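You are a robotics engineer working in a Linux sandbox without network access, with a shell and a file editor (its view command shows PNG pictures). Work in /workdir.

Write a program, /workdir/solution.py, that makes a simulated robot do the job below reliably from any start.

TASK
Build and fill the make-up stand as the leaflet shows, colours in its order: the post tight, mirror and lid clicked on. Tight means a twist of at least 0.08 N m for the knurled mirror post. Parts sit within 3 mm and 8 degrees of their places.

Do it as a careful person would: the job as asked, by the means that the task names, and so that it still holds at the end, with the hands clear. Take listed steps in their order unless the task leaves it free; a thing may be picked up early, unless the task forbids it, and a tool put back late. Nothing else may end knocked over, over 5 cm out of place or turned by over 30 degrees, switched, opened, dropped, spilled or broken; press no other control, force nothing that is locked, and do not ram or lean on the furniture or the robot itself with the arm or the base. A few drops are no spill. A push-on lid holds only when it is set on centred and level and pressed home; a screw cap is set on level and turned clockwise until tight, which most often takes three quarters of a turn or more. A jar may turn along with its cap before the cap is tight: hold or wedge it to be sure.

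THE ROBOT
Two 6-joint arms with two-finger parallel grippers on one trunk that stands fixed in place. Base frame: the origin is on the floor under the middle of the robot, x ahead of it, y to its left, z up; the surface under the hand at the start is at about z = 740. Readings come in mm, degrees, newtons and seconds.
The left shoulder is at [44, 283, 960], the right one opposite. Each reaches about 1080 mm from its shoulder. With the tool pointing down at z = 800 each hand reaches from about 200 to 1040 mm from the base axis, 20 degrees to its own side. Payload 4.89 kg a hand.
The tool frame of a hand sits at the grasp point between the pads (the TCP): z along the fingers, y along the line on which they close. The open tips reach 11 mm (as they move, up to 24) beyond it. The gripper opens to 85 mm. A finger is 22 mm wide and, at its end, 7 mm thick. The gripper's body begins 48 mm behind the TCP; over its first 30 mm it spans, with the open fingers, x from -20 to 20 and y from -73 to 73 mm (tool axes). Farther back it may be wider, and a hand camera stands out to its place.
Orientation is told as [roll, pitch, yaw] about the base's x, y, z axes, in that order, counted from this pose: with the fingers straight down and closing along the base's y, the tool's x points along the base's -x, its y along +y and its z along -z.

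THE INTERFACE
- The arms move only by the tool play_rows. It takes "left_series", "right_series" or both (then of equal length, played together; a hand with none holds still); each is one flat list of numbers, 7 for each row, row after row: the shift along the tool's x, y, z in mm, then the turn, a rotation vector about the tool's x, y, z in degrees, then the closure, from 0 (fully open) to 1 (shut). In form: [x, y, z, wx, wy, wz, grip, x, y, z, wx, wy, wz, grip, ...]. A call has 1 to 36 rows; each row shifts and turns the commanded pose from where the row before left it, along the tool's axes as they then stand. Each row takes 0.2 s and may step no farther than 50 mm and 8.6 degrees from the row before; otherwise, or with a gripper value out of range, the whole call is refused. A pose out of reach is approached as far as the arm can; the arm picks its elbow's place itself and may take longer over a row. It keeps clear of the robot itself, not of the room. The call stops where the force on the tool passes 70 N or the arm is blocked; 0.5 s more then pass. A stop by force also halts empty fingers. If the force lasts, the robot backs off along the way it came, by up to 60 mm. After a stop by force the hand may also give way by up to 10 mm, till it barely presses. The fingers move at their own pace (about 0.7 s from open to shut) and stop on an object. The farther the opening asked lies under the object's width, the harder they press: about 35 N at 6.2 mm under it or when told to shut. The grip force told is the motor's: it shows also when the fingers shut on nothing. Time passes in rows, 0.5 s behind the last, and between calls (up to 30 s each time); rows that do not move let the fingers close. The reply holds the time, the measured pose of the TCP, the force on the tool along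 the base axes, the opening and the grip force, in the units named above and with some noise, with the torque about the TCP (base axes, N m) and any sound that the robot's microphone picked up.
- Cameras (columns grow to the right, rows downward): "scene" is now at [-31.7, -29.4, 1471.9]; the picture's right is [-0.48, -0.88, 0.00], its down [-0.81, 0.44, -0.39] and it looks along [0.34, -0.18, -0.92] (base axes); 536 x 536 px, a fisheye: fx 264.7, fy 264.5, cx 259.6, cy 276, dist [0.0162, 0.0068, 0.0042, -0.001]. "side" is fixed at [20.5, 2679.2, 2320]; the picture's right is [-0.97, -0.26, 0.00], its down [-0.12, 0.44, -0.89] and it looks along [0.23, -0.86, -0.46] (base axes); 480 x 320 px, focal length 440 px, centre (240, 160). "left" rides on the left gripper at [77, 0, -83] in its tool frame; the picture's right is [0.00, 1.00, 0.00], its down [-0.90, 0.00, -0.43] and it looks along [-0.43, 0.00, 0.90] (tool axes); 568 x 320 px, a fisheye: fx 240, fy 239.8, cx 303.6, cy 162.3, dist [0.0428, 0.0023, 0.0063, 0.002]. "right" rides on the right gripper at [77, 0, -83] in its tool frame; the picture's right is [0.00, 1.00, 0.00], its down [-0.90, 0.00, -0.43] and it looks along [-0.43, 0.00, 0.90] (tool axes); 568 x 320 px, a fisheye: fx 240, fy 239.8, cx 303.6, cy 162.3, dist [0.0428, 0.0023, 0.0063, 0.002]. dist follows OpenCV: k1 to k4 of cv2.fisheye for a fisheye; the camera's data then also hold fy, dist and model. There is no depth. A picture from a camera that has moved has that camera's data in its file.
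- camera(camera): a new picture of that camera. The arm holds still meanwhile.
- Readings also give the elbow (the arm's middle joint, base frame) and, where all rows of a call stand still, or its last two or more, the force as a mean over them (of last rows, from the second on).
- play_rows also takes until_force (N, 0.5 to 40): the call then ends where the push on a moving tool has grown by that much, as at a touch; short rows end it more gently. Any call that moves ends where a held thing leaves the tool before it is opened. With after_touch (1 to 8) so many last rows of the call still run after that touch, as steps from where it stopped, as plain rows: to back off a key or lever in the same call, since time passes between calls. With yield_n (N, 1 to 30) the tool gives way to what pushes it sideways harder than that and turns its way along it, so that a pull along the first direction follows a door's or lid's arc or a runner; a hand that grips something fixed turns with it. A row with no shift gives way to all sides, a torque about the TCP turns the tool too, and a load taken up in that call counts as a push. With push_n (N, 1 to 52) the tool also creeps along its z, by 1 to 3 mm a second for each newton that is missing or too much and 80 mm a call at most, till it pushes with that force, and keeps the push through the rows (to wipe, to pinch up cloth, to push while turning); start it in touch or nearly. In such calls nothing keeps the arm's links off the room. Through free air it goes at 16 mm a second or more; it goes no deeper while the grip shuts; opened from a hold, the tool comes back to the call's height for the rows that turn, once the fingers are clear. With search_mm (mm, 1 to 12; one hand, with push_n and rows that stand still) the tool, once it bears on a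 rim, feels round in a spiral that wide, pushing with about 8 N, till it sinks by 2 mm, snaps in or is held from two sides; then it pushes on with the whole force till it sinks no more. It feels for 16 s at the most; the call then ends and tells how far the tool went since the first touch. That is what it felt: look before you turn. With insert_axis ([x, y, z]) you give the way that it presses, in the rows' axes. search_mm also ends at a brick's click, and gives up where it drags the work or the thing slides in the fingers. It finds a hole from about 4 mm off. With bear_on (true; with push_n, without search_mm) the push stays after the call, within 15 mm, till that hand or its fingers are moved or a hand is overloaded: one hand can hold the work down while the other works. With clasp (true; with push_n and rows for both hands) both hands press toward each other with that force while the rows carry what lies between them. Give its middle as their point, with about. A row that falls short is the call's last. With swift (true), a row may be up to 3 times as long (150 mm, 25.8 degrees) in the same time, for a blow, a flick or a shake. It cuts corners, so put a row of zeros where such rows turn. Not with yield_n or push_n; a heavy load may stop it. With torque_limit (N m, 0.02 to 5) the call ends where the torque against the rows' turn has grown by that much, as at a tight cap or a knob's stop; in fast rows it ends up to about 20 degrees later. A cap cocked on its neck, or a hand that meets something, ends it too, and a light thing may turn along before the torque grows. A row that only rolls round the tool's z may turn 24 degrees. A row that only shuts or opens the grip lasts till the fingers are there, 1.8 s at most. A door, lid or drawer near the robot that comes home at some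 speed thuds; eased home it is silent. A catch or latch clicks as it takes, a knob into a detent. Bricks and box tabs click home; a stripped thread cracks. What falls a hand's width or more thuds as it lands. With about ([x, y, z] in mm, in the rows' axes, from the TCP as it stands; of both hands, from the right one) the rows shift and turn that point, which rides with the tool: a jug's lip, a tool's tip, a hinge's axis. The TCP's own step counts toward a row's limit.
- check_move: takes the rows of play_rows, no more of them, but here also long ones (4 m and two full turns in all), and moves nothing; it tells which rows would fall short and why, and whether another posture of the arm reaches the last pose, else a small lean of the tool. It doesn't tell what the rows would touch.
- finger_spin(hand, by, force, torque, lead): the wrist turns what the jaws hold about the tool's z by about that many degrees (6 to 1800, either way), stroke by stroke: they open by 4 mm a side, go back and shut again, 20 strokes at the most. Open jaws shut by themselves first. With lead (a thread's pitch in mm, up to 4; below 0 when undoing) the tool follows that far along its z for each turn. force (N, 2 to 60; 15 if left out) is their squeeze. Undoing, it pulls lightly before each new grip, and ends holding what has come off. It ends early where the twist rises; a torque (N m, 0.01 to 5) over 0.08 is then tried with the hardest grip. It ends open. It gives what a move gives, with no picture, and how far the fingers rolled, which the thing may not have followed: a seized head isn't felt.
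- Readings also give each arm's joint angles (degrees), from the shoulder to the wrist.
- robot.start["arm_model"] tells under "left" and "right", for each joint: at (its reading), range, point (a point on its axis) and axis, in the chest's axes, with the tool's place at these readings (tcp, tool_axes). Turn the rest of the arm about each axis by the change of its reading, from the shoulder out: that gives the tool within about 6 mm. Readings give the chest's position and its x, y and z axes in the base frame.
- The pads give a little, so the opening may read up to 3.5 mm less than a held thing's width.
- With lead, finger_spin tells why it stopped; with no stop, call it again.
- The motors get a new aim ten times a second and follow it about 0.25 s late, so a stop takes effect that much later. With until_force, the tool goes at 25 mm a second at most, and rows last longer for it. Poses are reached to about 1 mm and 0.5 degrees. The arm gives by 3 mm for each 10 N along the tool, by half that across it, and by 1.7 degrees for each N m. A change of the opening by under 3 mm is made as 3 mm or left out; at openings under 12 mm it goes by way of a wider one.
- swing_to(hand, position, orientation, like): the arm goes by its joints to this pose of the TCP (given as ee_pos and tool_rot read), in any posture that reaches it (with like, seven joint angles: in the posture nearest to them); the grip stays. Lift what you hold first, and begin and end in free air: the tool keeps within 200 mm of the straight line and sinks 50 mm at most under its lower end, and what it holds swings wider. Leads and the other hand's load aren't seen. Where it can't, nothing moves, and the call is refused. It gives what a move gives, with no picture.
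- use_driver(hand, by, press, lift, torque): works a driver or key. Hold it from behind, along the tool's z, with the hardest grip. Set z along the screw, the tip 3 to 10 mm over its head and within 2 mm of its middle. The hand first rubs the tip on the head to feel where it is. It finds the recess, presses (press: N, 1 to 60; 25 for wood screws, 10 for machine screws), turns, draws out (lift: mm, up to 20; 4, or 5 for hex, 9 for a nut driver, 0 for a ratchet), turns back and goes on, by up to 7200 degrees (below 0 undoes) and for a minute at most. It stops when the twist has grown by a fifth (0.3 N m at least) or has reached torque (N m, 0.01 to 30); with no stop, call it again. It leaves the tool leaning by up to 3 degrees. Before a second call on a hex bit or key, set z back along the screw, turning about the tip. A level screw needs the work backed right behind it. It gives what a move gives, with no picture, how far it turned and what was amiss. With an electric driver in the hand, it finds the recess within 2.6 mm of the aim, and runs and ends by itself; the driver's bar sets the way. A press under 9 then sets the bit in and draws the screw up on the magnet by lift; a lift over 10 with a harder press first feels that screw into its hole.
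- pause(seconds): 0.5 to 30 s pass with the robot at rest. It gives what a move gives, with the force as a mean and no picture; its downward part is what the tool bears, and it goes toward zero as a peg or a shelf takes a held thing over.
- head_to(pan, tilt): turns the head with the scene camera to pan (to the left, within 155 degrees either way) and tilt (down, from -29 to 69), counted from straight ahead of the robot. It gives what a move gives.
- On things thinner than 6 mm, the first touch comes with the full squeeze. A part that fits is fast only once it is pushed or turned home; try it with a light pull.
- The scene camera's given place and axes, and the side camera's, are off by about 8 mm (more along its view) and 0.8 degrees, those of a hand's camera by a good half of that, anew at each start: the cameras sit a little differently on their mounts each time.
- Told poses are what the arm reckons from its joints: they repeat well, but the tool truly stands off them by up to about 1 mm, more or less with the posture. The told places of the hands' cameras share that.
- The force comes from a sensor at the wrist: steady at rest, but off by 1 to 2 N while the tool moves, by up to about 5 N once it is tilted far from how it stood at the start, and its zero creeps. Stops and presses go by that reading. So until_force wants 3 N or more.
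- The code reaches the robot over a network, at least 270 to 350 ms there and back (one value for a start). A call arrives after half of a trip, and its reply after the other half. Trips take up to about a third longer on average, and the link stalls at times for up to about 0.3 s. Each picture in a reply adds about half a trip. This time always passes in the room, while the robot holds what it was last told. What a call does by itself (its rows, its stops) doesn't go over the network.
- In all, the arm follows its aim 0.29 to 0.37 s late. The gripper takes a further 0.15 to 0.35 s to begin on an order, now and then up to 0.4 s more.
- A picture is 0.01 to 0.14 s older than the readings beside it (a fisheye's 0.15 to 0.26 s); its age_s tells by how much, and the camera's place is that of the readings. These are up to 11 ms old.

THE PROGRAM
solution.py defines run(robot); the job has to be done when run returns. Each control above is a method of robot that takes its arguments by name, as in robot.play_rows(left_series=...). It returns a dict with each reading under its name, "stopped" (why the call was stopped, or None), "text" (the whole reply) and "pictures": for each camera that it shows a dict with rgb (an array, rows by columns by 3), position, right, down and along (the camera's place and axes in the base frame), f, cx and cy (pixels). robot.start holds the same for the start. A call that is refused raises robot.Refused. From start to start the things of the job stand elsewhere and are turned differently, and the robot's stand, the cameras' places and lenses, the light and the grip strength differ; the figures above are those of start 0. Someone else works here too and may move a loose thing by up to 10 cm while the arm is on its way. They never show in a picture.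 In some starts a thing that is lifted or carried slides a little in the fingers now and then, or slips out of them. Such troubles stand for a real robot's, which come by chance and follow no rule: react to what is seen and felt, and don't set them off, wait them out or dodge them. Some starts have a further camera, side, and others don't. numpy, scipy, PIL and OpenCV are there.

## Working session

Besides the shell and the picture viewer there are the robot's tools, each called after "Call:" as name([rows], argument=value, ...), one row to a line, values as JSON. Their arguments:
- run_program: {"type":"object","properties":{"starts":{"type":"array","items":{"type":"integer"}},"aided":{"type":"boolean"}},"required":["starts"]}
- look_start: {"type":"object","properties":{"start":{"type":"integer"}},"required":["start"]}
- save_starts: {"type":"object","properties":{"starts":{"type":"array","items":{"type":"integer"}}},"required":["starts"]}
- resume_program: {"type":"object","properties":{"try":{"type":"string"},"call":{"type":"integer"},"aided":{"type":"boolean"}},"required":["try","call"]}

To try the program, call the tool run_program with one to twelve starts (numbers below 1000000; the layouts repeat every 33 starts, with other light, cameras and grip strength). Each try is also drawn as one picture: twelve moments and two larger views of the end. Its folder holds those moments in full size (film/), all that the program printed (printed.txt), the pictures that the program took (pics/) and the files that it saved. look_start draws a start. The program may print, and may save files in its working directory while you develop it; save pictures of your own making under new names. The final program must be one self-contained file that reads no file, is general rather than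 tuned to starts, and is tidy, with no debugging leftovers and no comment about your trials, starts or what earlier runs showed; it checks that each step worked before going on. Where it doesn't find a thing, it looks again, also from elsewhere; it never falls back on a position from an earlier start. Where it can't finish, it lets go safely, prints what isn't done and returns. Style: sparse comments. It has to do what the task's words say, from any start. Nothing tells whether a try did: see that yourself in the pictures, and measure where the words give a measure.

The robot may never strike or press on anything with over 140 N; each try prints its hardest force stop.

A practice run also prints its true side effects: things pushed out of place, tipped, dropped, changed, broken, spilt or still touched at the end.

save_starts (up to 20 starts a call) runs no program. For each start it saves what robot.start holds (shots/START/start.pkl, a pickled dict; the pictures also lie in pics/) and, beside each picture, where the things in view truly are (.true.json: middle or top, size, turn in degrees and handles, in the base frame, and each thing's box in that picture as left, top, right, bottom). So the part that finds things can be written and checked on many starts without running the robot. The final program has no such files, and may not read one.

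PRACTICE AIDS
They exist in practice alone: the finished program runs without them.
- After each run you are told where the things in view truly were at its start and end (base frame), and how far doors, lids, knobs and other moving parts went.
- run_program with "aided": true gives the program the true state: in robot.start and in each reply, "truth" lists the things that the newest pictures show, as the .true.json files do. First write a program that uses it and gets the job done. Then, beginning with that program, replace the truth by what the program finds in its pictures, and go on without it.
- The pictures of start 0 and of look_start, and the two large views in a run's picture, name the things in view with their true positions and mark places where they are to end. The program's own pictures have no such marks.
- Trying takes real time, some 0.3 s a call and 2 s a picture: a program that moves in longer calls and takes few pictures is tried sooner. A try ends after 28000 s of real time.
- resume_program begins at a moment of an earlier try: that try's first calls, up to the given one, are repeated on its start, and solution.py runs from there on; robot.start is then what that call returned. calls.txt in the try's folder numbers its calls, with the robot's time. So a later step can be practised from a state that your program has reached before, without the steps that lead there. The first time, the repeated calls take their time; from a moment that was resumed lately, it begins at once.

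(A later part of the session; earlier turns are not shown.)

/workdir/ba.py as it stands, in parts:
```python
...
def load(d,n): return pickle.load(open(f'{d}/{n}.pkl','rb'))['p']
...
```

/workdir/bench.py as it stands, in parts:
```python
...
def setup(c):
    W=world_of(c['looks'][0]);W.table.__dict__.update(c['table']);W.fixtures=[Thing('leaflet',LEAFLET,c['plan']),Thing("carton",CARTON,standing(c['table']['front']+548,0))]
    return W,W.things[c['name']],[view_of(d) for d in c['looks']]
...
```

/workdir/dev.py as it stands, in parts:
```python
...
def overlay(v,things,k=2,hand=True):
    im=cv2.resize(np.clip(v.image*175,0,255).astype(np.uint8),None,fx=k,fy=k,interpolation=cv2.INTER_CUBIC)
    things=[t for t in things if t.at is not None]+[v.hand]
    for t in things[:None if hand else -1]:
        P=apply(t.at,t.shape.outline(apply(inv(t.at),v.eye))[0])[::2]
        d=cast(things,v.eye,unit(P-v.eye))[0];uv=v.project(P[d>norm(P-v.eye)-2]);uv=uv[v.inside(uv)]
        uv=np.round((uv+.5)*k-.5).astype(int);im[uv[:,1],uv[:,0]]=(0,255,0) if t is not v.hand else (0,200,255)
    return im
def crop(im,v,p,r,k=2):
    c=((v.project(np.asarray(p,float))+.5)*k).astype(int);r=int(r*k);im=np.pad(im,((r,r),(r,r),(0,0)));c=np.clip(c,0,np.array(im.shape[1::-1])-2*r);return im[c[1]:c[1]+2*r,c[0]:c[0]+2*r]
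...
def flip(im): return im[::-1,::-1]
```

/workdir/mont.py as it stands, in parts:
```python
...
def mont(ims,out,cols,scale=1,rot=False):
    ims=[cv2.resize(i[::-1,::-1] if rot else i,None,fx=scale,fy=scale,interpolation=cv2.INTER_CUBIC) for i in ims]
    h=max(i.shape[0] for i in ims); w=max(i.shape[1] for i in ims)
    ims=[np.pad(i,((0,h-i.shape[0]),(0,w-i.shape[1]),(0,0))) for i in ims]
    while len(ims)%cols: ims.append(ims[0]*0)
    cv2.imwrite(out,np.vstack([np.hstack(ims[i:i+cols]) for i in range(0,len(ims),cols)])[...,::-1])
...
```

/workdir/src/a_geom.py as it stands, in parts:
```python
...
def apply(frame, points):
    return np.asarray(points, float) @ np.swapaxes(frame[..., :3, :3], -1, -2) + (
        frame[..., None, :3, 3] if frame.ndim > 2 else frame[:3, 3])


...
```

```bash
cd /workdir && cat src/f_job.py
```

```text
# ---------------------------------------------------------------- the robot's skills

SURVEY = ((600, 330, 1020, 0, 85), (620, 60, 1020, 0, 55), (790, 150, 980, 90, 85), (830, 400, 980, -90, 30))
FOUND, SURE = 0.3, 0.45
MOVED = 7
TWIST, PITCH = 0.14, 1.25


class Worker:
    def __init__(self, robot):
        self.world = World()
        self.arms = [Arm(robot, side, self.world) for side in SIDES]
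        self.arms[0].other, self.arms[1].other = self.arms[::-1]

    def holder(self):
        return next((arm for arm in self.arms if arm.held), None)

    def survey(self):
        views = []
        for arm, (x, y, z, yaw, opening) in itertools.product(self.arms, SURVEY):
            arm.opening = opening
            arm.move(tool_pose((x, y * SIDES[arm.side], z), yaw * SIDES[arm.side]))
            views.append(arm.look())
        return views

    def look_round(self, arm, spot, height):
        """Pictures of a spot from three sides."""
        arm.opening, views = arm.opening if arm.held else 85, []
        for yaw in (80, 0, -80):
            tool = tool_pose((*spot[:2], height), yaw + yaw_of(np.c_[spot - arm.shoulder]))
            for rise in (0, 40, 80):
                with contextlib.suppress(NoWay):
                    arm.move(arm.within_reach(shifted(tool, 15 * tool[:3, 0] + rise * Z)))
                    views.append(arm.look())
                    break
        return views

    def calibrate(self, arm):
        """Measures how the arm's camera sits on its mount, from close views of the base."""
        base = self.world.base
        for _ in range(3):
            views = self.look_round(arm, base.centre, 865)
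            if views and max(self.track(view, base) for view in views[::-1][:1] + views[:1]) < MOVED:
                self.world.calibrate(views, (4, 3, 2, 2))
                log("mount", arm.side, arm.mount[:3, 3], turn_of(arm.mount[:3, :3]), base.at[:3, 3])  #D
                return

    def find(self, thing, guesses=()):
        """Looks for a thing round where it was last seen, then over the whole table, then all round the base."""
        world, tumbled, best = self.world, thing not in (self.world.base, self.world.rack), (FOUND, None)

        def look_at(spot):
            nonlocal best
            for _ in range(3):
                views = self.look_round(self.holder() or self.arms[int(spot[1] < 0)], spot, 930)
                rating = world.locate(thing, views, (spot, 300), tumbled, guesses) if views else 0
                if rating < FOUND or norm((thing.centre - spot)[:2]) < 70:
                    break
                spot = thing.centre
            if rating > SURE:
                self.review(views, thing)
            elif rating > best[0]:
                best = rating, thing.at
            if rating <= SURE and tumbled:
                thing.at = None
            return rating > SURE

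        spot = thing.last_seen = thing.last_seen if thing.at is None else thing.centre
        if spot is not None and look_at(spot):
            return
        if not self.holder():
            if world.locate(thing, self.survey(), None, tumbled, guesses) > FOUND / 2 and look_at(thing.centre):
                return
            if any(look_at(apply(world.base.at, (x, y, 0))) for x in (-130, 130) for y in (-90, 90)):
                return
        if best[1] is None:
            raise Missing(f"the {thing.name} can't be found")
        world.put(thing, best[1])

    def review(self, views, culprit):
        """Notes what else has been knocked out of place."""
        world = self.world
        for thing in filter(is_round, world.scene(culprit)):
            if norm(thing.centre - culprit.centre) < 250 and world.colour_score(thing, views) < -0.2:
                log("knocked", thing.name, world.colour_score(thing, views))  #D
                before = thing.at
                if world.locate(thing, views, (thing.centre, 250), True, [before]) < SURE:
                    thing.at = before
                elif mismatch(thing, thing.at, before)[0] > 4:
                    world.carrier.pop(thing, None)

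    def track(self, view, thing):
        """Brings a thing's pose up to date from a close view, and gives how far that moved it."""
        world, before = self.world, thing.at
        world.put(thing, best_nudge(view, world.scene(), world.group(thing)) @ before)
        rating = world.refine(thing, [view], reaches=(4, 2, 2))
        log("  track", thing.name, round(rating, 2), (thing.at - before)[:3, 3])  #D
        if rating < SURE:
            seen = thing.at
            if world.locate(thing, [view], (thing.centre, 130)) < max(rating + 0.2, SURE):
                world.put(thing, seen)
                if rating < FOUND:
                    self.find(thing, [before])
        world.check_ends(thing, [view])
        return norm((thing.at - before)[:3, 3])

    def watch(self, view, thing):
        if self.track(view, self.world.carrier.get(thing, thing)) > MOVED:
            raise Moved(f"the {thing.name} is not where it was")

    def close_on(self, arm, thing, grasp):
        """Goes the last bit to a grasp and shuts the fingers."""
        tool = thing.at @ grasp.tool
        if arm.go(tool, step=3, until_force=6):
            if norm((arm.at - tool)[:3, 3]) > 4:
                raise Trouble(f"the fingers met something on their way to the {thing.name}")
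            arm.go(shifted(arm.aim, 0.8 * Z))
        arm.grip(grasp.width - 7)
        slip = (inv(tool) @ arm.at)[:3, 3]
        log("  gripped", arm.width, slip, arm.force)  #D
        if not max(grasp.width - 4, 2) < arm.width < grasp.width + 2.5:
            arm.grip(grasp.opening)
            raise Trouble(f"the fingers missed the {thing.name}")
        arm.grasp = grasp.tool @ pose(slip * (1, 0, 1))

    def take_hold(self, thing, way):
        arm, tool = way.arm, thing.at @ way.grasp.tool
        tips = apply(tool, (0, 0, tip_reach(way.grasp.width)))[2]
        rise = backwards(tool) * max(35, apply(thing.at, thing.shape.skin(12)[0])[:, 2].max() + 15 - tips)
        arm.opening = way.grasp.opening
        log("pick", thing.name, arm.side, round(way.cost, 1), "tilt", round(angle(tool[:3, 2], -Z)), "yaw", round(yaw_of(tool[:3, :3] @ DOWN)), tool[:3, 3])  #D
        arm.move(arm.within_reach(shifted(tool, rise)))
        self.watch(arm.look(), thing)
        arm.go(shifted(thing.at @ way.grasp.tool, 0.8 * rise))
        self.close_on(arm, thing, way.grasp)

    def pick(self, thing, way):
        self.take_hold(thing, way)
        self.world.carrier.pop(thing, None)
        way.arm.held, thing.taken_from = thing, thing.at
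        way.arm.back_off(25)

    def slide(self, carrier, site):
        way = plan(self.arms, carrier, carrier.at, site)
        if not way:
            raise Trouble(f"the {carrier.name} can't be taken hold of")
        self.take_hold(carrier, way)
        arm = way.arm
        arm.play(between(carrier.at, site, 5, 2) @ arm.grasp, until_force=20)
        self.world.put(carrier, arm.at @ inv(arm.grasp))
        self.world.put(carrier, standing(*carrier.at[:2, 3], yaw_of(carrier.at)))
        arm.grip(way.grasp.opening)
        arm.back_off(60)
        self.track(arm.look(), carrier)

    def hand_over(self, thing, give, meeting, take):
        giver, taker = give.arm, take.arm
        self.pick(thing, give)
        giver.move(meeting @ giver.grasp)
        taker.opening = take.grasp.opening
        log("handover", giver.aim[:3, 2], (meeting @ take.grasp.tool)[:3, 2])  #D
        try:
            taker.move(thing.at @ take.grasp.tool @ pose(-55 * Z))
            view, before = taker.look(), thing.at
            fit([view], [thing, giver.hand], [([thing], giver.at, (2, 2, 2, 2, 3, 2))], (7, 5, 3, 2))
            log("  held out", round(support([view], [thing, giver.hand], [thing]), 2), (thing.at - before)[:3, 3], turn_of(thing.at[:3, :3] @ before[:3, :3].T))  #D
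            taker.go(thing.at @ take.grasp.tool @ pose(-40 * Z))
            self.close_on(taker, thing, take.grasp)
        except Trouble:
            taker.go(taker.aim @ pose(-50 * Z), step=10)
            taker.park()
            raise
        giver.release(give.grasp.opening)
        taker.held, thing.taken_from = thing, thing.at
        giver.go(giver.aim @ pose(-70 * Z), step=10)
        giver.park()

    def sight(self, arm, seat):
        """Measures the seat and the thing in the hand in one picture, and gives how far the thing has slid."""
        world, thing, view = self.world, arm.held, arm.look()
        if seat.anchor:
            self.watch(view, seat.anchor)
            if seat.anchor in world.carrier:
                world.refine(seat.anchor, [view], (1, 1, 0.01, 0.01, 0.01, 0.01), (4, 2, 2))
        before, points = thing.at, thing.shape.skin(12)[0]
        world.locate_in_hand(thing, view)
        arm.grasp = inv(thing.at) @ arm.at
        return norm(apply(thing.at, points) - apply(before, points)).max()

    def hover(self, arm, seat, steepest):
        """Brings the held thing over its seat, and gives the turn in which it is to go in."""
        thing = arm.held
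        for _ in range(3):
            costs = hold_costs(arm, thing, seat.at, Grasp(arm.grasp, arm.width, 0, None), steepest)
            if costs.min() == np.inf:
                raise NoWay(f"the {thing.name} can't be put there as it is held")
            costs += angle((seat.at @ turns_of(thing) @ arm.grasp)[:, :3, 0], arm.aim[:3, 0]) / 200
            turn = turns_of(thing)[costs.argmin()]
            log("place", thing.name, arm.side, round(costs.min(), 1), "yaw", round(yaw_of((seat.at @ turn @ arm.grasp)[:3, :3] @ DOWN)), seat.at[:3, 3])  #D
            arm.move(shifted(seat.at @ turn @ arm.grasp, (seat.entry + SAG + 8) * Z))
            if self.sight(arm, seat) < 5:
                arm.go(shifted(seat.at @ turn @ arm.grasp, (seat.entry + 7) * Z), step=3, until_force=6)
                if self.sight(arm, seat) < 3:
                    return turn
        raise Trouble(f"the {thing.name} keeps sliding in the fingers")

    def place(self, arm, seat, steepest=STEEPEST):
        thing, width = arm.held, arm.width
        turn = self.hover(arm, seat, steepest)
        if seat.anchor and kind(thing) == "divider":
            self.slot_in(arm, seat.at @ turn, seat.entry > FRAME_DEPTH)
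        else:
            home = seat.at @ turn @ arm.grasp
            arm.settle(shifted(home, (seat.entry + 4) * Z))
            self.sink(arm, home, min((seat.entry + seat.catch) / 2, seat.catch + 6) if seat.anchor else 12)
        threaded = seat.anchor and kind(thing) == "post"
        if threaded:
            self.screw(arm)
        fast = threaded or not seat.catch or self.click(arm, 7)
        arm.release(width + LEAVE_GAP)
        thing.at = seat.at @ turn
        arm.back_off(45)
        if not fast:
            self.push_home(arm, thing)

    def touch_down(self, arm, home, force=4):
        """Lowers the hand till it bears, and gives how far above home that is."""
        if not arm.go(shifted(arm.aim, -((arm.aim - home)[2, 3] + 30) * Z), step=1.2, until_force=force):
            raise Trouble("the hand finds no support")
        log("  lowered", (inv(home) @ arm.at)[:3, 3])  #D
        return (arm.at - home)[2, 3]

    def sink(self, arm, home, limit):
        """Lowers the held thing till it bears, and feels for the way in if that is too high up."""
        if self.touch_down(arm, home) > limit:
            arm.play(np.array([arm.aim] * 2), push_n=9, search_mm=4, insert_axis=(-Z @ arm.aim[:3, :3]).tolist())
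            if (arm.at - home)[2, 3] > limit:
                raise Trouble(f"the {arm.held.name} does not go in")

    def wipe(self, arm, goal, stations):
        """Leads the held divider through stations, each reached in so many rows.

        A station gives the heights of the near and the far end over the frame, the shifts along and across,
        and how wide the divider wipes along, across, and with its far end."""
        half, end = arm.held.shape.high[0], np.sign(arm.grasp[0, 0])
        counts, *columns = np.array(stations, float).T
        rows = np.arange(1, counts.sum() + 1)
        near, far, along, across, *widths = (np.interp(rows, np.cumsum(counts), column) for column in columns)
        stir, sway, swing = (width * np.sin(2 * np.pi * rows / period) for width, period in zip(widths, (12, 14, 17)))
        shifts = np.c_[end * (along + stir), across + sway + swing / 2, FRAME_DEPTH + (near + far) / 2]
        turns = np.degrees(end * np.c_[0 * rows, far - near, -swing] / (2 * half))
        if arm.play(goal @ pose(shifts, rot(turns)) @ arm.grasp, until_force=18):
            raise Trouble(f"the {arm.held.name} does not go in")
        log("  wiped", stations[-1][1:3], (inv(arm.aim) @ arm.at)[:3, 3] * (-end, 1, -1), arm.force @ arm.at[:3, :3] * (-end, 1, -1), end * (np.array(arm.reading[arm.side + "_ft_torque"]) @ arm.at[:3, :3]))  #D

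    def slot_in(self, arm, goal, crossing):
        """Levels a divider on the frame beside its grooves, then eases it in: near end, far end, middle."""
        if crossing:
            self.wipe(arm, goal, [(0, 21, 21, 0, 0, 0, 0, 0), (6, 18, 18, 0, 8, 2.6, 0, 0), (42, 10, 10, 0, 8, 2.6, 0, 0),
                                  (24, 7, 7, 0, 8, 0.3, 0, 0)])
        else:
            self.wipe(arm, goal, [(0, 7, 7, 0, 0, 0, 0, 0), (6, 7, 7, 0, 8, 0, 0, 0)])
        level = goal @ pose(FRAME_DEPTH * Z) @ arm.grasp
        self.touch_down(arm, level)
        arm.go(shifted(arm.aim, -8.5 * Z), step=1)
        slid = (arm.at - level)[2, 3]
        log("  lowered", np.array([0, 0, -slid]), arm.force)  #D
        arm.go(shifted(level, (slid + 2) * Z), step=3)
        if not -3.5 < slid < 9:
            raise Trouble(f"the {arm.held.name} does not bear on the frame")
        arm.grasp, play = pose(slid * Z) @ arm.grasp, 2.5 if crossing else 3.4
        self.wipe(arm, goal, [(0, 2, 2, 0, 8, 0, 0, 0), (10, 1.5, 5, 0, 0, 0, 0, 0), (3, 1.5, 5, 0, 0, 0, 2, 0),
                              (18, 0.5, 5, -2.4, 0, 0, 2, 0), (32, -2.5, 3, -play, 0, 0, 2, 0),
                              (21, -2.5, 2.5, play, 0, 0, 1.8, 0), (14, -1.8, 1.5, play, 0, 0, 0.4, 0),
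                              (8, -1.8, 0, play + 0.2, 0, 0, 0, 2.5), (43, -1.8, -2.2, play + 0.5, 0, 0, 0, 2.5),
                              (4, -2, -2.4, play, 0, 1.2, 1.2, 1.5), (58, -4.5, -4.5, play - 0.5, 0, 1.8, 1.6, 2),
                              (5, -5, -5, play - 0.5, 0, 0, 0, 0)])
        if self.touch_down(arm, goal @ arm.grasp) > 2.5:
            raise Trouble(f"the {arm.held.name} does not go in")

    def click(self, arm, steps):
        """Presses down, a little harder with each step, and tells whether a snap was heard."""
        arm.heard = ""
        for _ in range(steps):
            arm.go(shifted(arm.aim, -2 * Z), step=1)
            log("  press", arm.at[:3, 3], arm.force)  #D
            if "snap" in arm.heard or arm.force[2] > 42:
                break
        arm.go(shifted(arm.aim, (arm.at - arm.aim)[2, 3] * Z), step=2)
        return "snap" in arm.heard

    def push_home(self, arm, thing):
        """Presses on a part's top with the shut fingers, which can push harder than they can hold."""
        top = pose(apply(thing.at, thing.shape.high * Z), arm.aim[:3, :3]) @ pose(-tip_reach(0) * Z)
        arm.go(shifted(top, 22 * Z), step=8)
        arm.grip(0)
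        self.touch_down(arm, top)
        fast = self.click(arm, 14)
        arm.back_off(30)
        if not fast:
            raise Trouble(f"the {thing.name} does not click on")

    def screw(self, arm):
        arm.held = None
        for _ in range(3):
            arm.call("finger_spin", hand=arm.side, by=1300, force=20, torque=TWIST, lead=PITCH)
            if "torque asked for" in arm.reading["text"]:
                return
        raise Trouble("the post does not get tight")
```

```bash
cd /workdir && cat src/g_job.py
```

```text
# ---------------------------------------------------------------- the job

class Job(Worker):
    def __init__(self, robot):
        super().__init__(robot)
        self.seats, self.rack_home, self.arranged, self.misses = {}, None, False, 0

    def take_stock(self):
        world, views = self.world, self.survey()
        world.table = Table(views)
        for carrier in world.base, world.rack:
            world.locate(carrier, views)
            world.calibrate(views, (8, 5, 3, 2))
        ratings = {thing: world.locate(thing, views) for thing in world.things.values() if thing.at is None}
        world.calibrate(views, (4, 3, 2))
        log("table", world.table.__dict__)  #D
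        self.lay_out(world.read_leaflet(views))
        for thing, rating in ratings.items():
            if rating < FOUND:
                self.find(thing)
        for arm in self.arms[::-1]:
            self.calibrate(arm)

    def lay_out(self, orders):
        """The parts' places, in the order of the leaflet's steps."""
        things, base = self.world.things, self.world.base
        seats = {"long divider": Seat(standing(0, FRAME_Y, 0, PLATE), base, FRAME_DEPTH)}
        for name, x in zip(("first", "second", "third"), (0, -36, 36)):
            seats[name + " short divider"] = Seat(standing(x, FRAME_Y, 90, PLATE), base, 30)
        seats["post"] = Seat(standing(0, STUD_Y, 0, PLATE), base, 10, 4)
        seats["mirror"] = Seat(standing(0, STUD_Y, 0, PLATE + 62.5), base, 13, 3)
        seats["cup"] = Seat(standing(-108, RING_Y, 0, PLATE), base, 6)
        seats["pot"] = Seat(standing(108, RING_Y, 0, PLATE), base, 6)
        seats["lid"] = Seat(standing(0, 0, 0, 50), things["pot"], 5, 1.5)
        for row, y in ROWS.items():
            for hue, x in zip(orders[row], COLUMNS):
                seats[f"{hue} {row}"] = Seat(standing(x, y, 0, PLATE), base, 30)
        self.seats = {things[name]: seat for name, seat in seats.items()}

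    @staticmethod
    def steepest(thing):
        return 5 if kind(thing) == "post" else 35

    def fittings(self):
        """For each part and grasp, the tool poses on the base that put it in among the parts before it."""
        base, fittings = self.world.base, {}
        stand = [Thing(base.name, base.shape, standing(0, 0))]
        for thing, seat in self.seats.items():
            at, fittings[thing] = stand[0 if seat.anchor is base else -1].at @ seat.offset, []
            for grasp in grasps_of(thing):
                if angle(grasp.tool[:3, 2], -Z) < self.steepest(thing) and grasp.cost < 1.2:
                    tools = at @ turns_of(thing) @ grasp.tool
                    points, radii = hand_points(round(grasp.width + LEAVE_GAP))
                    clear = clearance(apply(tools, points), radii, stand) > 1.5
                    fittings[thing].append((grasp, inv(stand[0].at) @ tools[clear]))
            stand.append(Thing(thing.name, thing.shape, at))
        return fittings

    def fitters(self, thing):
        """The arms that can reach a part's place."""
        tools = self.world.base.at @ np.concatenate([tools for _, tools in self.fittings[thing]])
        return [arm for arm in self.arms if effort(arm, tools).min() < np.inf]

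    def make_room(self, carrier, needs):
        for _ in range(6):
            site, blockers = best_site(self.world, self.arms, carrier, needs)
            if np.allclose(site, carrier.at):
                return
            way = [Thing(carrier.name, carrier.shape, at) for at in between(carrier.at, site, 30, 10)]
            for blocker in blockers:
                if not self.restage(blocker, self.arms, keep_out=way):
                    raise Trouble(f"the {blocker.name} can't be moved out of the way")
            self.slide(carrier, site)

    def arrange(self):
        """Slides the rack and the base, where that is needed, to where the arms can work on them."""
        world, arms, parts = self.world, self.arms, self.undone()
        if self.holder():
            self.put_down(self.holder())
        for part in parts:
            if part.at is None:
                self.recover(part)
        racked = [thing for thing in parts if world.carrier.get(thing) is world.rack]
        if racked:
            before = world.rack.at
            self.make_room(world.rack, [(inv(world.rack.at) @ thing.at @ np.concatenate(
                [turns_of(thing) @ grasp.tool for grasp, _ in self.fittings[thing]]), dict.fromkeys(arms, 0)) for thing in racked])
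            if self.rack_home is None and not np.allclose(before, world.rack.at):
                self.rack_home = before
        needs = []
        for thing in parts:
            ways = {arm: [tools for grasp, tools in self.fittings[thing]
                          if hold_costs(arm, thing, thing.at, grasp).min() < np.inf] for arm in arms}
            if thing in racked and any(ways.values()):
                taker = max(arms, key=lambda arm: len(ways[arm]))
                needs.append((np.concatenate(ways[taker]), {taker: 0, taker.other: np.inf}))
            else:
                needs.append((np.concatenate([tools for _, tools in self.fittings[thing]]),
                              {arm: 0 if ways[arm] else 3 for arm in arms}))
        self.make_room(world.base, needs)
        self.arranged = True

    def stagings(self, thing, users, keep_out, tilts):
        yaws = {0: (0,)} if is_round(thing) else {}
        for spot, tilt in itertools.product(itertools.islice(free_spots(self.world, thing, users, keep_out), 6), tilts):
            for yaw in yaws.get(tilt, range(0, 360 if tilt else 180, 45)):
                yield resting(thing, spot, yaw, tilt)

    def lay_downs(self, thing, keep_out=()):
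        """Poses in the open at which to let go of a thing: upright, any way up, and just over the table."""
        users, rests = self.fitters(thing) or self.arms, RESTS[kind(thing)]
        for tilts, rise in ((0,), 0), (rests, 0), (rests, 5):
            yield from (shifted(at, rise * Z) for at in self.stagings(thing, users, keep_out, tilts))

    def put_down(self, arm, keep_out=()):
        """Frees a hand by setting what it holds on the table, and sees how that has come to rest."""
        thing = arm.held
        for at in self.lay_downs(thing, keep_out):
            with contextlib.suppress(NoWay):
                self.place(arm, Seat(at))
            if not arm.held:
                return self.find(thing, [at])
        raise Trouble(f"there is no place to put the {thing.name} down")

    def takings(self, thing):
        return sorted((way for arm in self.arms for way in holds(arm, thing, thing.at)), key=lambda way: way.cost)

    def restage(self, thing, users, goal=None, keep_out=()):
        """Moves a thing to where, and turns it to how, one of the users can take it on to the goal; tells if it could."""
        def onward(at):
            return goal is None or plan(users, thing, at, goal, self.steepest(thing))

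        def carry(at):
            way = plan(self.arms, thing, thing.at, at)
            if way:
                self.pick(thing, way)
                self.place(way.arm, Seat(at))
            return way

        takings = self.takings(thing)
        if not takings:
            return False
        upright = list(itertools.islice(filter(onward, self.stagings(thing, users, keep_out, (0,))), 4))
        if any(map(carry, upright)):
            return True
        if upright and is_round(thing) and kind(thing) != "lid":
            for at in self.stagings(thing, users, keep_out, (max(RESTS[kind(thing)][:2]),)):
                if plan(self.arms, thing, at, upright[0]) and carry(at):
                    return True
        for at, giver in itertools.product([goal][:goal is not None] + upright[:1], self.arms):
            handover = plan_handover(giver, thing, at, self.steepest(thing))
            if handover:
                self.hand_over(thing, *handover)
                if at is not goal:
                    self.place(giver.other, Seat(at))
                return True
        for way in takings[:6]:
            if any(hold_costs(way.arm, thing, at, way.grasp, STEEPEST).min() < np.inf for at in self.lay_downs(thing, keep_out)):
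                self.pick(thing, way)
                self.put_down(way.arm, keep_out)
                return True
        return False

    def crowd(self, thing, at, distance):
        """The parts that could be taken away from round a pose of a thing, the nearest first."""
        points, undone = apply(at, thing.shape.skin(12)[0]), self.undone()
        gaps = {other: other.distance(points).min() for other in self.seats if other is not thing and other.at is not None
                and (other in undone or kind(other) in ("cup", "polish", "lipstick"))}
        return [other for other in sorted(gaps, key=gaps.get) if gaps[other] < distance]

    def clear_around(self, thing):
        """Moves other parts away till the hand has room to take a part and to put it in its place."""
        goal = self.seats[thing].at
        keep_out = [Thing("spot", Shape(rod("table", 90, (0, 1))), standing(*at[:2, 3])) for at in (thing.at, goal)]
        if self.takings(thing):
            others = [other for other in self.crowd(thing, goal, 90) if other not in list(self.seats)[:list(self.seats).index(thing)]]
            if any(self.restage(other, self.arms, keep_out=keep_out) for other in others):
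                return
        else:
            for other in self.crowd(thing, thing.at, 90)[:4]:
                if self.restage(other, self.arms, keep_out=keep_out) and self.restage(thing, self.arms, keep_out=keep_out):
                    return
        self.find(thing)
        raise Trouble(f"the {thing.name} can't be taken")

    def undone(self):
        return [thing for thing in self.seats if self.world.carrier.get(thing) is not self.world.base]

    def in_place(self, thing):
        goal = self.seats[thing].at
        return norm((thing.centre - apply(goal, thing.shape.centre)) * (1, 1, 0.7)) < 2.6 and mismatch(thing, thing.at, goal)[1] < 6

    def sits(self, thing, views):
        """Whether the pictures show a part in its place."""
        world, start, ideas = self.world, thing.at, []
        for rise in (0, 8, 16) if kind(thing) == "divider" else (0,):
            thing.at = shifted(start, rise * Z)
            ideas.append((world.refine(thing, views, SETTLED, (4, 3, 2)) - rise / 200, thing.at))
        edges, thing.at = max(ideas, key=lambda idea: idea[0])
        world.check_ends(thing, views)
        log("  seated", thing.name, round(edges, 2), round(world.colour_score(thing, views), 2), apply(inv(self.seats[thing].at) @ thing.at, thing.shape.centre) - thing.shape.centre, round(mismatch(thing, thing.at, self.seats[thing].at)[1], 1))  #D
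        return edges + world.colour_score(thing, views) / 2 > 0.1 and self.in_place(thing)

    def approve(self, thing, views=()):
        """Counts a part as done if it is seen in its place, from all round if need be."""
        world, at = self.world, thing.at
        world.carrier[thing] = world.base
        if not (views and self.sits(thing, views)):
            thing.at = at
            views = self.look_round(self.arms[int(thing.centre[1] < 0)], thing.centre, 880) or views
            if not (views and world.refine(world.base, views) > FOUND and self.sits(thing, views)):
                del world.carrier[thing]
                self.find(thing, [thing.at])
                if not self.in_place(thing):
                    return
                world.carrier[thing] = world.base
        if kind(thing) in ("divider", "post", "mirror"):
            thing.at = min(self.seats[thing].at @ turns_of(thing), key=lambda at: np.abs(at - thing.at).sum())

    def recover(self, thing):
        """Finds a part that has fallen. One that has dropped neatly into its place may stay there."""
        seat = self.seats[thing]
        self.find(thing, [at for at in (thing.taken_from, seat.at) if at is not None])
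        if thing is self.undone()[0] and not seat.catch and self.in_place(thing):
            self.approve(thing)

    def advance(self, thing):
        """Takes one step towards having a part in its place."""
        world, seat, arm = self.world, self.seats[thing], self.holder()
        if arm and (arm.held is not thing or self.misses >= (1 if kind(thing) == "divider" else 2)):
            self.misses = 0
            return self.put_down(arm)
        for part in self.undone():
            if part.at is None:
                return self.recover(part)
        if not arm:
            if any(self.restage(other, self.arms) for other in self.crowd(thing, seat.at, 2)):
                return
            way = plan(self.arms, thing, thing.at, seat.at, self.steepest(thing))
            if not way:
                return self.prepare(thing)
            self.pick(thing, way)
            arm, self.misses = way.arm, 0
        try:
            self.place(arm, seat, self.steepest(thing))
        except NoWay:
            return self.put_down(arm) if arm.held else None
        view = arm.look()
        self.track(view, world.base)
        self.approve(thing, [] if kind(thing) == "divider" else [view])

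    def prepare(self, thing):
        """Does something about a part that no arm can take straight to its place."""
        racked, goal = self.world.carrier.get(thing) is self.world.rack, self.seats[thing]
        if racked or not self.fitters(thing):
            self.arrange()
            if plan(self.arms, thing, thing.at, goal.at, self.steepest(thing)):
                return
        if racked or not self.restage(thing, self.fitters(thing), goal.at):
            self.clear_around(thing)

    def persist(self, step, finished):
        """Repeats a step, whatever goes wrong in it, till it is finished."""
        for arm in self.arms:
            arm.barred = []
        troubles = collections.Counter()
        for _ in range(30):
            if finished():
                return
            try:
                step()
            except Trouble as trouble:
                log("TROUBLE", trouble)  #D
                self.misses += not isinstance(trouble, Moved)
                self.withdraw()
                troubles[str(trouble)] += 1
                if troubles[str(trouble)] >= trouble.patience:
                    raise
        raise Trouble("a step keeps failing")

    def withdraw(self):
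        for arm in self.arms:
            if arm.aim[2, 3] < TABLE + 200:
                with contextlib.suppress(Trouble):
                    arm.back_off(30)

    def inspect(self):
        """Looks the whole stand over once more."""
        world, base = self.world, self.world.base
        views = self.look_round(self.arms[int(base.centre[1] < 0)], apply(base.at, (0, FRAME_Y, 0)), 900)
        world.refine(base, views)
        for thing in self.seats:
            if kind(thing) not in ("divider", "post"):
                self.approve(thing, views)

    def build(self):
        world = self.world
        self.take_stock()
        self.persist(self.arrange, lambda: self.arranged)
        for _ in range(3):
            for part in self.seats:
                self.persist(lambda: self.advance(self.undone()[0]), lambda: part not in self.undone())
            self.inspect()
            if not self.undone():
                break
        if self.rack_home is not None:
            self.persist(lambda: self.slide(world.rack, self.rack_home),
                         lambda: mismatch(world.rack, world.rack.at, self.rack_home)[0] < 15)

    def leave(self):
        """Sets down whatever is still held and takes the hands away."""
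        for arm in self.arms:
            with contextlib.suppress(Trouble):
                if arm.held:
                    self.put_down(arm)
            with contextlib.suppress(Trouble):
                if arm.held:
                    arm.go(shifted(arm.aim, -250 * Z), step=4, until_force=4)
                    arm.release(arm.width + LEAVE_GAP)
                    arm.back_off(60)
                arm.park()


def run(robot):
    job = Job(robot)
    try:
        job.build()
    except Trouble as trouble:
        print("Stopped:", trouble)
    finally:
        job.leave()
    if job.undone() or not job.seats:
        print("Not done:", ", ".join(thing.name for thing in job.undone()) or "the whole stand")
```

```bash
cd /workdir && cat bench.py mkcases.py dev.py cs.py t4.py x_drop.py; cat /tmp/f.sh
```

```text
"""bench.py [v] [kinds or ids] : finds fallen things offline"""
from tv import *
import dev,multiprocessing
C=pickle.load(open('cases.pkl','rb'));LABEL=pickle.load(open('labels.pkl','rb')) if glob.glob('labels.pkl') else {}
def setup(c):
    W=world_of(c['looks'][0]);W.table.__dict__.update(c['table']);W.fixtures=[Thing('leaflet',LEAFLET,c['plan']),Thing("carton",CARTON,standing(c['table']['front']+548,0))]
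    return W,W.things[c['name']],[view_of(d) for d in c['looks']]
def one(c):
    W,T,V=setup(c);t0=time.time();r=W.locate(T,V,(c['spot'],300),True);t=c['truth'];e=a=-1
    if t: p,tilt=np.array(t['centre']),t['tilt']
    else:
        at=LABEL.get(c['id'],c['later']);p,tilt=(None,None) if at is None else (apply(at,T.shape.centre),angle(at[:3,2],Z))
    if p is not None and norm((p-c['spot'])[:2])>280: return c['id'],c['name'],r,-2,-2,0,T.at
    if p is not None and T.at is not None:
        e,a=norm(T.centre-p),abs(angle(T.at[:3,2],Z)-tilt)
        if c['id'] in LABEL: a=max(a,angle(T.at[:3,2],LABEL[c['id']][:3,2]))
    elif p is not None: e=a=99
    return c['id'],c['name'],r,e,a,time.time()-t0,T.at
if __name__=='__main__':
    A=sys.argv[1:];verbose='v' in A;A=[a for a in A if a!='v']
    if not verbose: dev.log=lambda *a:0
    S=[c for c in C if not A or any(c['id'].endswith(a) or c['name'].endswith(a) for a in A)]
    R=list(map(one,S)) if verbose else multiprocessing.Pool(2).map(one,S,1)
    pickle.dump(R,open('/tmp/bench.pkl','wb'))
    bad=[r for r in R if (r[2]>SURE if r[3]==-2 else r[2]<SURE or r[3]>5 or r[4]>14)]
    print(len(R),'cases',len(bad),'bad; mean time %.1f'%np.mean([r[5] for r in R]),'lowest good',np.sort([r[2] for r in R if r[3]>-2 and not any(r is b for b in bad)])[:6])
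    print('; '.join('%s %s %.2f e%.0f a%.0f'%(r[0][2:],r[1].replace(' divider',''),*r[2:5]) for r in (R if len(R)<8 else bad)))
"""collects the first three views after each drop, with the truth"""
from tv import *
import re
C=[]
for dn in sorted(sum((glob.glob(f'runs/{r}*') for r in sys.argv[1:]),[])):
    lines=open(dn+'/log.txt').read().split('\n');L=looks(dn[5:]);k=0
    for n,l in enumerate(lines):
        if l.startswith('  look'): k=int(l.split()[1])+1
        m=re.match(r'TROUBLE the (.*) (was dropped|slipped out)',l)
        if not m or k+2>=len(L) or not L[k]['truth']: continue
        name=m.group(1);W=world_of(L[k]);V=[d for d in L[k:k+3] if abs(d['tool'][2,3]-930)<85 and norm(d['tool'][:2,3]-L[k]['tool'][:2,3])<60]
        if W.things[name].at is not None: continue
        missing=[t.name for t in W.things.values() if t.at is None and t.name!=name]
        if any(kind(W.things[x])==kind(W.things[name]) for x in missing): continue
        c=np.mean([d['tool'][:3,3] for d in V],0)
        ts=[t for d in L[k:k+3][::-1]+L[k+3:k+11] for t in d['truth'] if name.endswith(NAMES.get(t['name'],t['name'].replace(' nail',''))) and all(norm(o.centre-t['centre'])>6 for o in W.scene() if kind(o)==kind(W.things[name]))]
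        ts.sort(key=lambda t:norm(np.array(t['centre'])-c)//150)
        later=next((L[j]['things'][name] for j in range(k+3,len(L)-1) if L[j]['things'][name] is not None and L[j+1]['held'] and L[j+1]['held'][0]==name),None)
        txt='\n'.join(lines[:60]);tab=eval(re.search(r'table (\{.*\})',txt).group(1));lf=re.search(r'leaflet \S+ \[(.*)\] (\S+)',txt)
        C.append(dict(id=f'{dn[5:8]}_{dn[14:]}:{k}',name=name,looks=V,spot=c,truth=ts[0] if ts else None,later=later,table=tab,plan=pose(np.array(lf.group(1).split(),float),rot(float(lf.group(2))*Z)@rot(60*X)),missing=missing))
pickle.dump(C,open('cases.pkl','wb'));print(len(C),collections.Counter(c['name'].split()[-1] for c in C),[(c['id'],c['name']) for c in C if not c['truth'] and c['later'] is None])
import pickle,glob,json,sys,time
exec(''.join(open(f).read() for f in sorted(glob.glob('/workdir/src/[a-x]_*.py'))))
from mont import mont
from kin import truth
np.set_printoptions(precision=2,suppress=True,linewidth=170)
TEX=pickle.load(open('/workdir/texcal.pkl','rb'))
def mount_of(x): return pose(x[:3],rot(x[3:6]))
def loadview(f,hand,mount):
    d=pickle.load(open(f,'rb'));r=d['r']
    return View(d['p'],mount,pose(r[hand+'_ee_pos'],Rotation.from_euler('xyz',r[hand+'_tool_rot'],degrees=True).as_matrix()@DOWN),r[hand+'_width'])
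def survey(s,cal=True,names='s0 s1 s2 s3'):
    V=[]
    for h in SIDES:
        m=mount_of(TEX[s,h]) if cal else np.eye(4)
        V+=[loadview(f'runs/006_start{s}/{h}_{n}.pkl',h,m) for n in names.split()]
    return V
def true_things(s):
    out=[]
    for t in truth(s):
        n=t['name'];k={'bamboo stand base':'base','black brush cup':'cup','teal cotton pot':'pot'}.get(n,n.replace(' nail',''))
        if k in SHAPES: out.append(Thing(k,SHAPES[k],standing(*t['centre'][:2],t['yaw'],748 if 'divider' in k else 740)))
        if k=='long divider':
            r=out[-1].at@pose((0,-65,-8));out+=[Thing('rack',SHAPES['rack'],r),Thing('mirror',SHAPES['mirror'],r@standing(55,-30,90,8))]
    return out
def overlay(v,things,k=2,hand=True):
    im=cv2.resize(np.clip(v.image*175,0,255).astype(np.uint8),None,fx=k,fy=k,interpolation=cv2.INTER_CUBIC)
    things=[t for t in things if t.at is not None]+[v.hand]
    for t in things[:None if hand else -1]:
        P=apply(t.at,t.shape.outline(apply(inv(t.at),v.eye))[0])[::2]
        d=cast(things,v.eye,unit(P-v.eye))[0];uv=v.project(P[d>norm(P-v.eye)-2]);uv=uv[v.inside(uv)]
        uv=np.round((uv+.5)*k-.5).astype(int);im[uv[:,1],uv[:,0]]=(0,255,0) if t is not v.hand else (0,200,255)
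    return im
def crop(im,v,p,r,k=2):
    c=((v.project(np.asarray(p,float))+.5)*k).astype(int);r=int(r*k);im=np.pad(im,((r,r),(r,r),(0,0)));c=np.clip(c,0,np.array(im.shape[1::-1])-2*r);return im[c[1]:c[1]+2*r,c[0]:c[0]+2*r]
def log(*w): print(*w)
def first_look(V):
    W=World();R={};W.table=Table(V)
    for t in (W.base,W.rack):
        R[t.name]=W.locate(t,V);W.calibrate(V,(8,5,3,2))
    for t in W.things.values():
        if t.at is None: R[t.name]=W.locate(t,V)
    W.calibrate(V,(4,3,2))
    return W,R
def looks(run):
    L=[]
    with open(f'/workdir/runs/{run}/looks.pkl','rb') as f:
        while 1:
            try: L.append(pickle.load(f))
            except EOFError: return L
def view_of(d,mount=None):
    v=View.__new__(View);v.told=d['told'];v.mount=d['mount'].copy() if mount is None else mount;v.focal,v.middle,v.dist=d['lens'];v.hand=Thing('hand',hand_shape(round(d['width'])),d['tool']);v.raw=cv2.imdecode(d['jpg'],1);v.limit=np.array(v.raw.shape[1::-1])-1;return v
def world_of(d,front=567):
    W=World();W.carrier={}
    for n,a in d['things'].items(): W.things[n].at=a
    for t in W.scene():
        for c in (W.base,W.rack):
            if t not in (W.base,W.rack) and c.at is not None and footprint_gaps(c,c.at,t.centre[None])[0]==0: W.carrier[t]=c
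    W.table=Table.__new__(Table);W.table.front,W.table.left,W.table.right=front,650,-650
    return W
def flip(im): return im[::-1,::-1]
"""cs.py r  start:look:name ... : one crop per case round the true place"""
from tv import *
ims=[];r=int(sys.argv[1])
for c in sys.argv[2:]:
    s,k,n=c.split(':');L=looks(s if '_' in s else '019_start'+s);k=int(k)
    last=[d['things'][x] for d in L[:k] for x in d['things'] if x.startswith(n) and d['things'][x] is not None][-1]
    name=[x for x in L[k]['things'] if x.startswith(n)][0]
    W=world_of(L[k]);W.things[name].at=None
    ts=[t for d in L[k:k+11] for t in d['truth'] if name.endswith(NAMES.get(t['name'],t['name'].replace(' nail',''))) and all(norm(o.centre-t['centre'])>8 for o in W.scene())]
    p=ts[0]['centre'] if ts else L[k]['tool'][:3,3]-170*Z
    print(c,'hand',L[k]['tool'][:2,3].round(),*([ts[0]['centre'],ts[0]['yaw'],ts[0]['tilt']] if ts else ['?']))
    v=view_of(L[k+1]);ims.append(flip(crop(overlay(v,[],2,False),v,p,r,2)))
mont(ims,'/tmp/m.png',4)
"""t4.py run name i j radius : locate a tumbled thing in looks i..j"""
from dev import *
L=looks(sys.argv[1]);n=sys.argv[2];i,j=map(int,sys.argv[3:5])
W=world_of(L[i]);V=[view_of(d) for d in L[i:j+1]];T=W.things[n];T.at=None;W.carrier.pop(T,None)
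print([(t['centre'],t['yaw'],t['tilt']) for t in L[j]['truth'] or [] if n.split()[-1] in t['name']])
c=np.mean([v.hand.at[:3,3] for v in V],0)
for r in sys.argv[5:]:
    t0=time.time();T.at=None;W.locate(T,V,(c,int(r)),True);print(round(time.time()-t0,1),'s')
mont([flip(crop(overlay(v,W.scene(),3,False),v,T.centre,70,3)) for v in V],'/tmp/m.png',3)


class Dropper(Job):
    P = 0.7
    def hover(self, arm, seat, steepest):
        thing, rng = arm.held, self.rng
        first = seat.anchor and thing.name not in self.tried
        if seat.anchor: self.tried.add(thing.name)
        if rng.random() < (self.P if first else 0.04):
            costs = hold_costs(arm, thing, seat.at, Grasp(arm.grasp, arm.width, 0, None), steepest)
            if costs.min() < np.inf:
                costs += angle((seat.at @ turns_of(thing) @ arm.grasp)[:, :3, 0], arm.aim[:3, 0]) / 200
                arm.other.park()
                tools = arm.route(shifted(seat.at @ turns_of(thing)[costs.argmin()] @ arm.grasp, (seat.entry + SAG + 8) * Z))
                k = int(np.clip(rng.uniform(-0.1, 1.1), 0, 1) * (len(tools) - 1))
                if k: arm.play(tools[:k])
                arm.held = None; arm.opening = min(85, arm.width + 9)
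                arm.play(np.concatenate([tools[k:k + 3], tools[min(k + 2, len(tools) - 1)][None]]))
                thing.at = arm.at @ inv(arm.grasp); thing.lose()
                log("DROP", thing.name, k, len(tools), arm.reading["time_s"], thing.last_seen.round()); self.drops += 1
                raise Trouble(f"the {thing.name} was dropped")
        return super().hover(arm, seat, steepest)

    def advance(self, thing):
        if max(a.reading["time_s"] for a in self.arms) > self.until: raise TimeoutError
        return super().advance(thing)


def run(robot):
    job = Dropper(robot); world = job.world; out = []
    job.rng, job.tried, job.drops = np.random.default_rng(int(1000 * sum(robot.start["left_ee_pos"]))), set(), 0
    job.take_stock(); job.persist(job.arrange, lambda: job.arranged)
    for part in list(job.seats):
        now = max(a.reading["time_s"] for a in job.arms); job.until = now + 700
        if now > 3600: out.append("time"); break
        if part not in job.seats: continue
        try:
            job.persist(lambda: job.advance(job.undone()[0]), lambda: part not in job.undone())
        except (Trouble, TimeoutError) as t:
            bad = job.undone()[0]
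            log("FAIL", bad.name, repr(t)); out.append(bad.name); job.leave()
            for other in list(job.seats):
                if other is bad or (bad.name, other.name) in (("post", "mirror"), ("pot", "lid")) or bad.name == "long divider" and "short" in other.name:
                    del job.seats[other]
    else:
        if not out: job.inspect(); out += ["undone " + t.name for t in job.undone()]
    print(job.drops, "drops;", out); job.leave()
f () 
{ 
    awk -v a=$2 -v n=$3 'NR>=a && !/^   rate|mouth|notch|settle/ {print; if(++c>=n) exit}' runs/019_start$1/log.txt | sed "s/; the commanded pose.*//; s/\['stopped in row//; s/(.* hand): //; s/  */ /g" | cut -c1-135;
    echo
}
```

```bash
cd /workdir && cat tv.py && python - <<'E'
import pickle
C=pickle.load(open('cases.pkl','rb'))
import collections
print(collections.Counter(c['id'][:3] for c in C))
print(C[0]['looks'][0]['truth'][:3])
print(collections.Counter(t['name'] for c in C for d in c['looks'] for t in d['truth']))
E
```

```text
"""tv.py run i j : truth against belief (before the look) for held thing and base"""
from dev import *
NAMES={'bamboo stand base':'base','black brush cup':'cup','teal cotton pot':'pot','knurled mirror post':'post','round stand mirror':'mirror','bamboo pot lid':'lid'}
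def true_of(d,name,W):
    c=[t for t in d['truth'] or [] if name.endswith(NAMES.get(t['name'],t['name'].replace(' nail','')))]
    return min(c,key=lambda t:norm(np.array(t['centre'])-W.things[name].centre)) if c and W.things[name].at is not None else None
if __name__=='__main__':
  L=looks(sys.argv[1])
  for i in range(int(sys.argv[2]),int(sys.argv[3])+1):
    d=L[i];W=world_of(d);out=[i,d['side'][0]]
    for n in ['base']+([d['held'][0]] if d['held'] else [])+sys.argv[4:]:
        t=true_of(d,n,W)
        if t: T=W.things[n];out+=[n[:9],((np.array(t['centre'])-T.centre)@d['tool'][:3,:3]).round(1),round((t['yaw']-yaw_of(T.at)+90)%180-90,1),'tilt',t['tilt'],round(angle(T.at[:3,2],Z)),'|']
    print(*out)
Counter({'019': 107, '013': 4, '014': 1, '015': 1})
[{'name': 'bamboo stand base', 'centre': [802.0, -40.0, 755.0], 'size': [280.0, 150.0, 30.0], 'yaw': -100.0, 'tilt': 0, 'foot_top_z': [740.0, 770.0]}, {'name': 'long divider', 'centre': [772.0, -36.0, 769.0], 'size': [145.0, 4.0, 30.0], 'yaw': -100.0, 'tilt': 0, 'foot_top_z': [754.0, 784.0]}, {'name': 'short divider', 'centre': [773.0, -35.0, 769.0], 'size': [73.0, 4.0, 30.0], 'yaw': -9.0, 'tilt': 0, 'foot_top_z': [754.0, 784.0]}]
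Counter({'short divider': 1005, 'bamboo stand base': 339, 'long divider': 339, 'black brush cup': 339, 'orange lipstick': 339, 'orange nail polish': 339, 'pink lipstick': 339, 'pink nail polish': 339, 'purple nail polish': 339, 'knurled mirror post': 339, 'teal cotton pot': 334, 'red nail polish': 334, 'red lipstick': 333, 'purple lipstick': 332, 'round stand mirror': 28, 'bamboo pot lid': 7})
```

```bash
cd /workdir && cat > cv.py <<'E'
"""cv.py r k cols ids... : crops of bench cases (all three views if k<0), with the last bench result drawn if 'o' """
from bench import *
A=sys.argv[1:];draw='o' in A;A=[a for a in A if a!='o'];r,k,cols=map(int,A[:3]);ims=[]
R={x[0]:x for x in pickle.load(open('/tmp/bench.pkl','rb'))}
for a in A[3:]:
    c=next(c for c in C if c['id'].endswith(a));W,T,V=setup(c)
    at=LABEL.get(c['id']);res=R.get(c['id'],[None])[-1]
    p=apply(at,T.shape.centre) if at is not None else c['truth']['centre'] if c['truth'] else apply(c['later'],T.shape.centre) if c['later'] is not None else c['spot']*(1,1,0)+750*Z
    if draw and res is not None: T.at=res;p=T.centre if 'p' not in A else p
    print(a,c['name'],np.round(p),c['truth'] and (c['truth']['yaw'],c['truth']['tilt']))
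    for v in (V if k<0 else [V[min(k,len(V)-1)]]):
        ims.append(flip(crop(overlay(v,[T] if draw else [],3,False),v,p,r,3)))
mont(ims,'/tmp/m.png',cols)
E
python cv.py 55 1 4 100:36 106:27 106:154 104:15 104:48 103:15 103:36 103:88 108:44 101:110 100:245 102:132 106:354 109:68
```

```text
100:36 first short divider [798.  41. 784.] (-127.0, 20)
106:27 first short divider [885. 253. 758.] (-28.0, 90)
106:154 second short divider [885. 253. 758.] (-28.0, 90)
104:15 long divider [895. 330. 753.] (-128.0, 90)
104:48 first short divider [932. 445. 763.] (-105.0, 0)
103:15 long divider [942. 289. 763.] (-70.0, 0)
103:36 first short divider [801. -42. 784.] (-78.0, 2)
103:88 mirror [ 809. -114.  750.] None
108:44 mirror [765. 134. 750.] None
101:110 mirror [723. 338. 793.] None
100:245 orange polish [ 647. -145.  754.] (172.0, 90)
102:132 orange lipstick [829. 219. 790.] (45.0, 0)
106:354 orange lipstick [ 795. -235.  776.] (-118.0, 0)
109:68 post [804. -60. 795.] (-5.0, 72)
```

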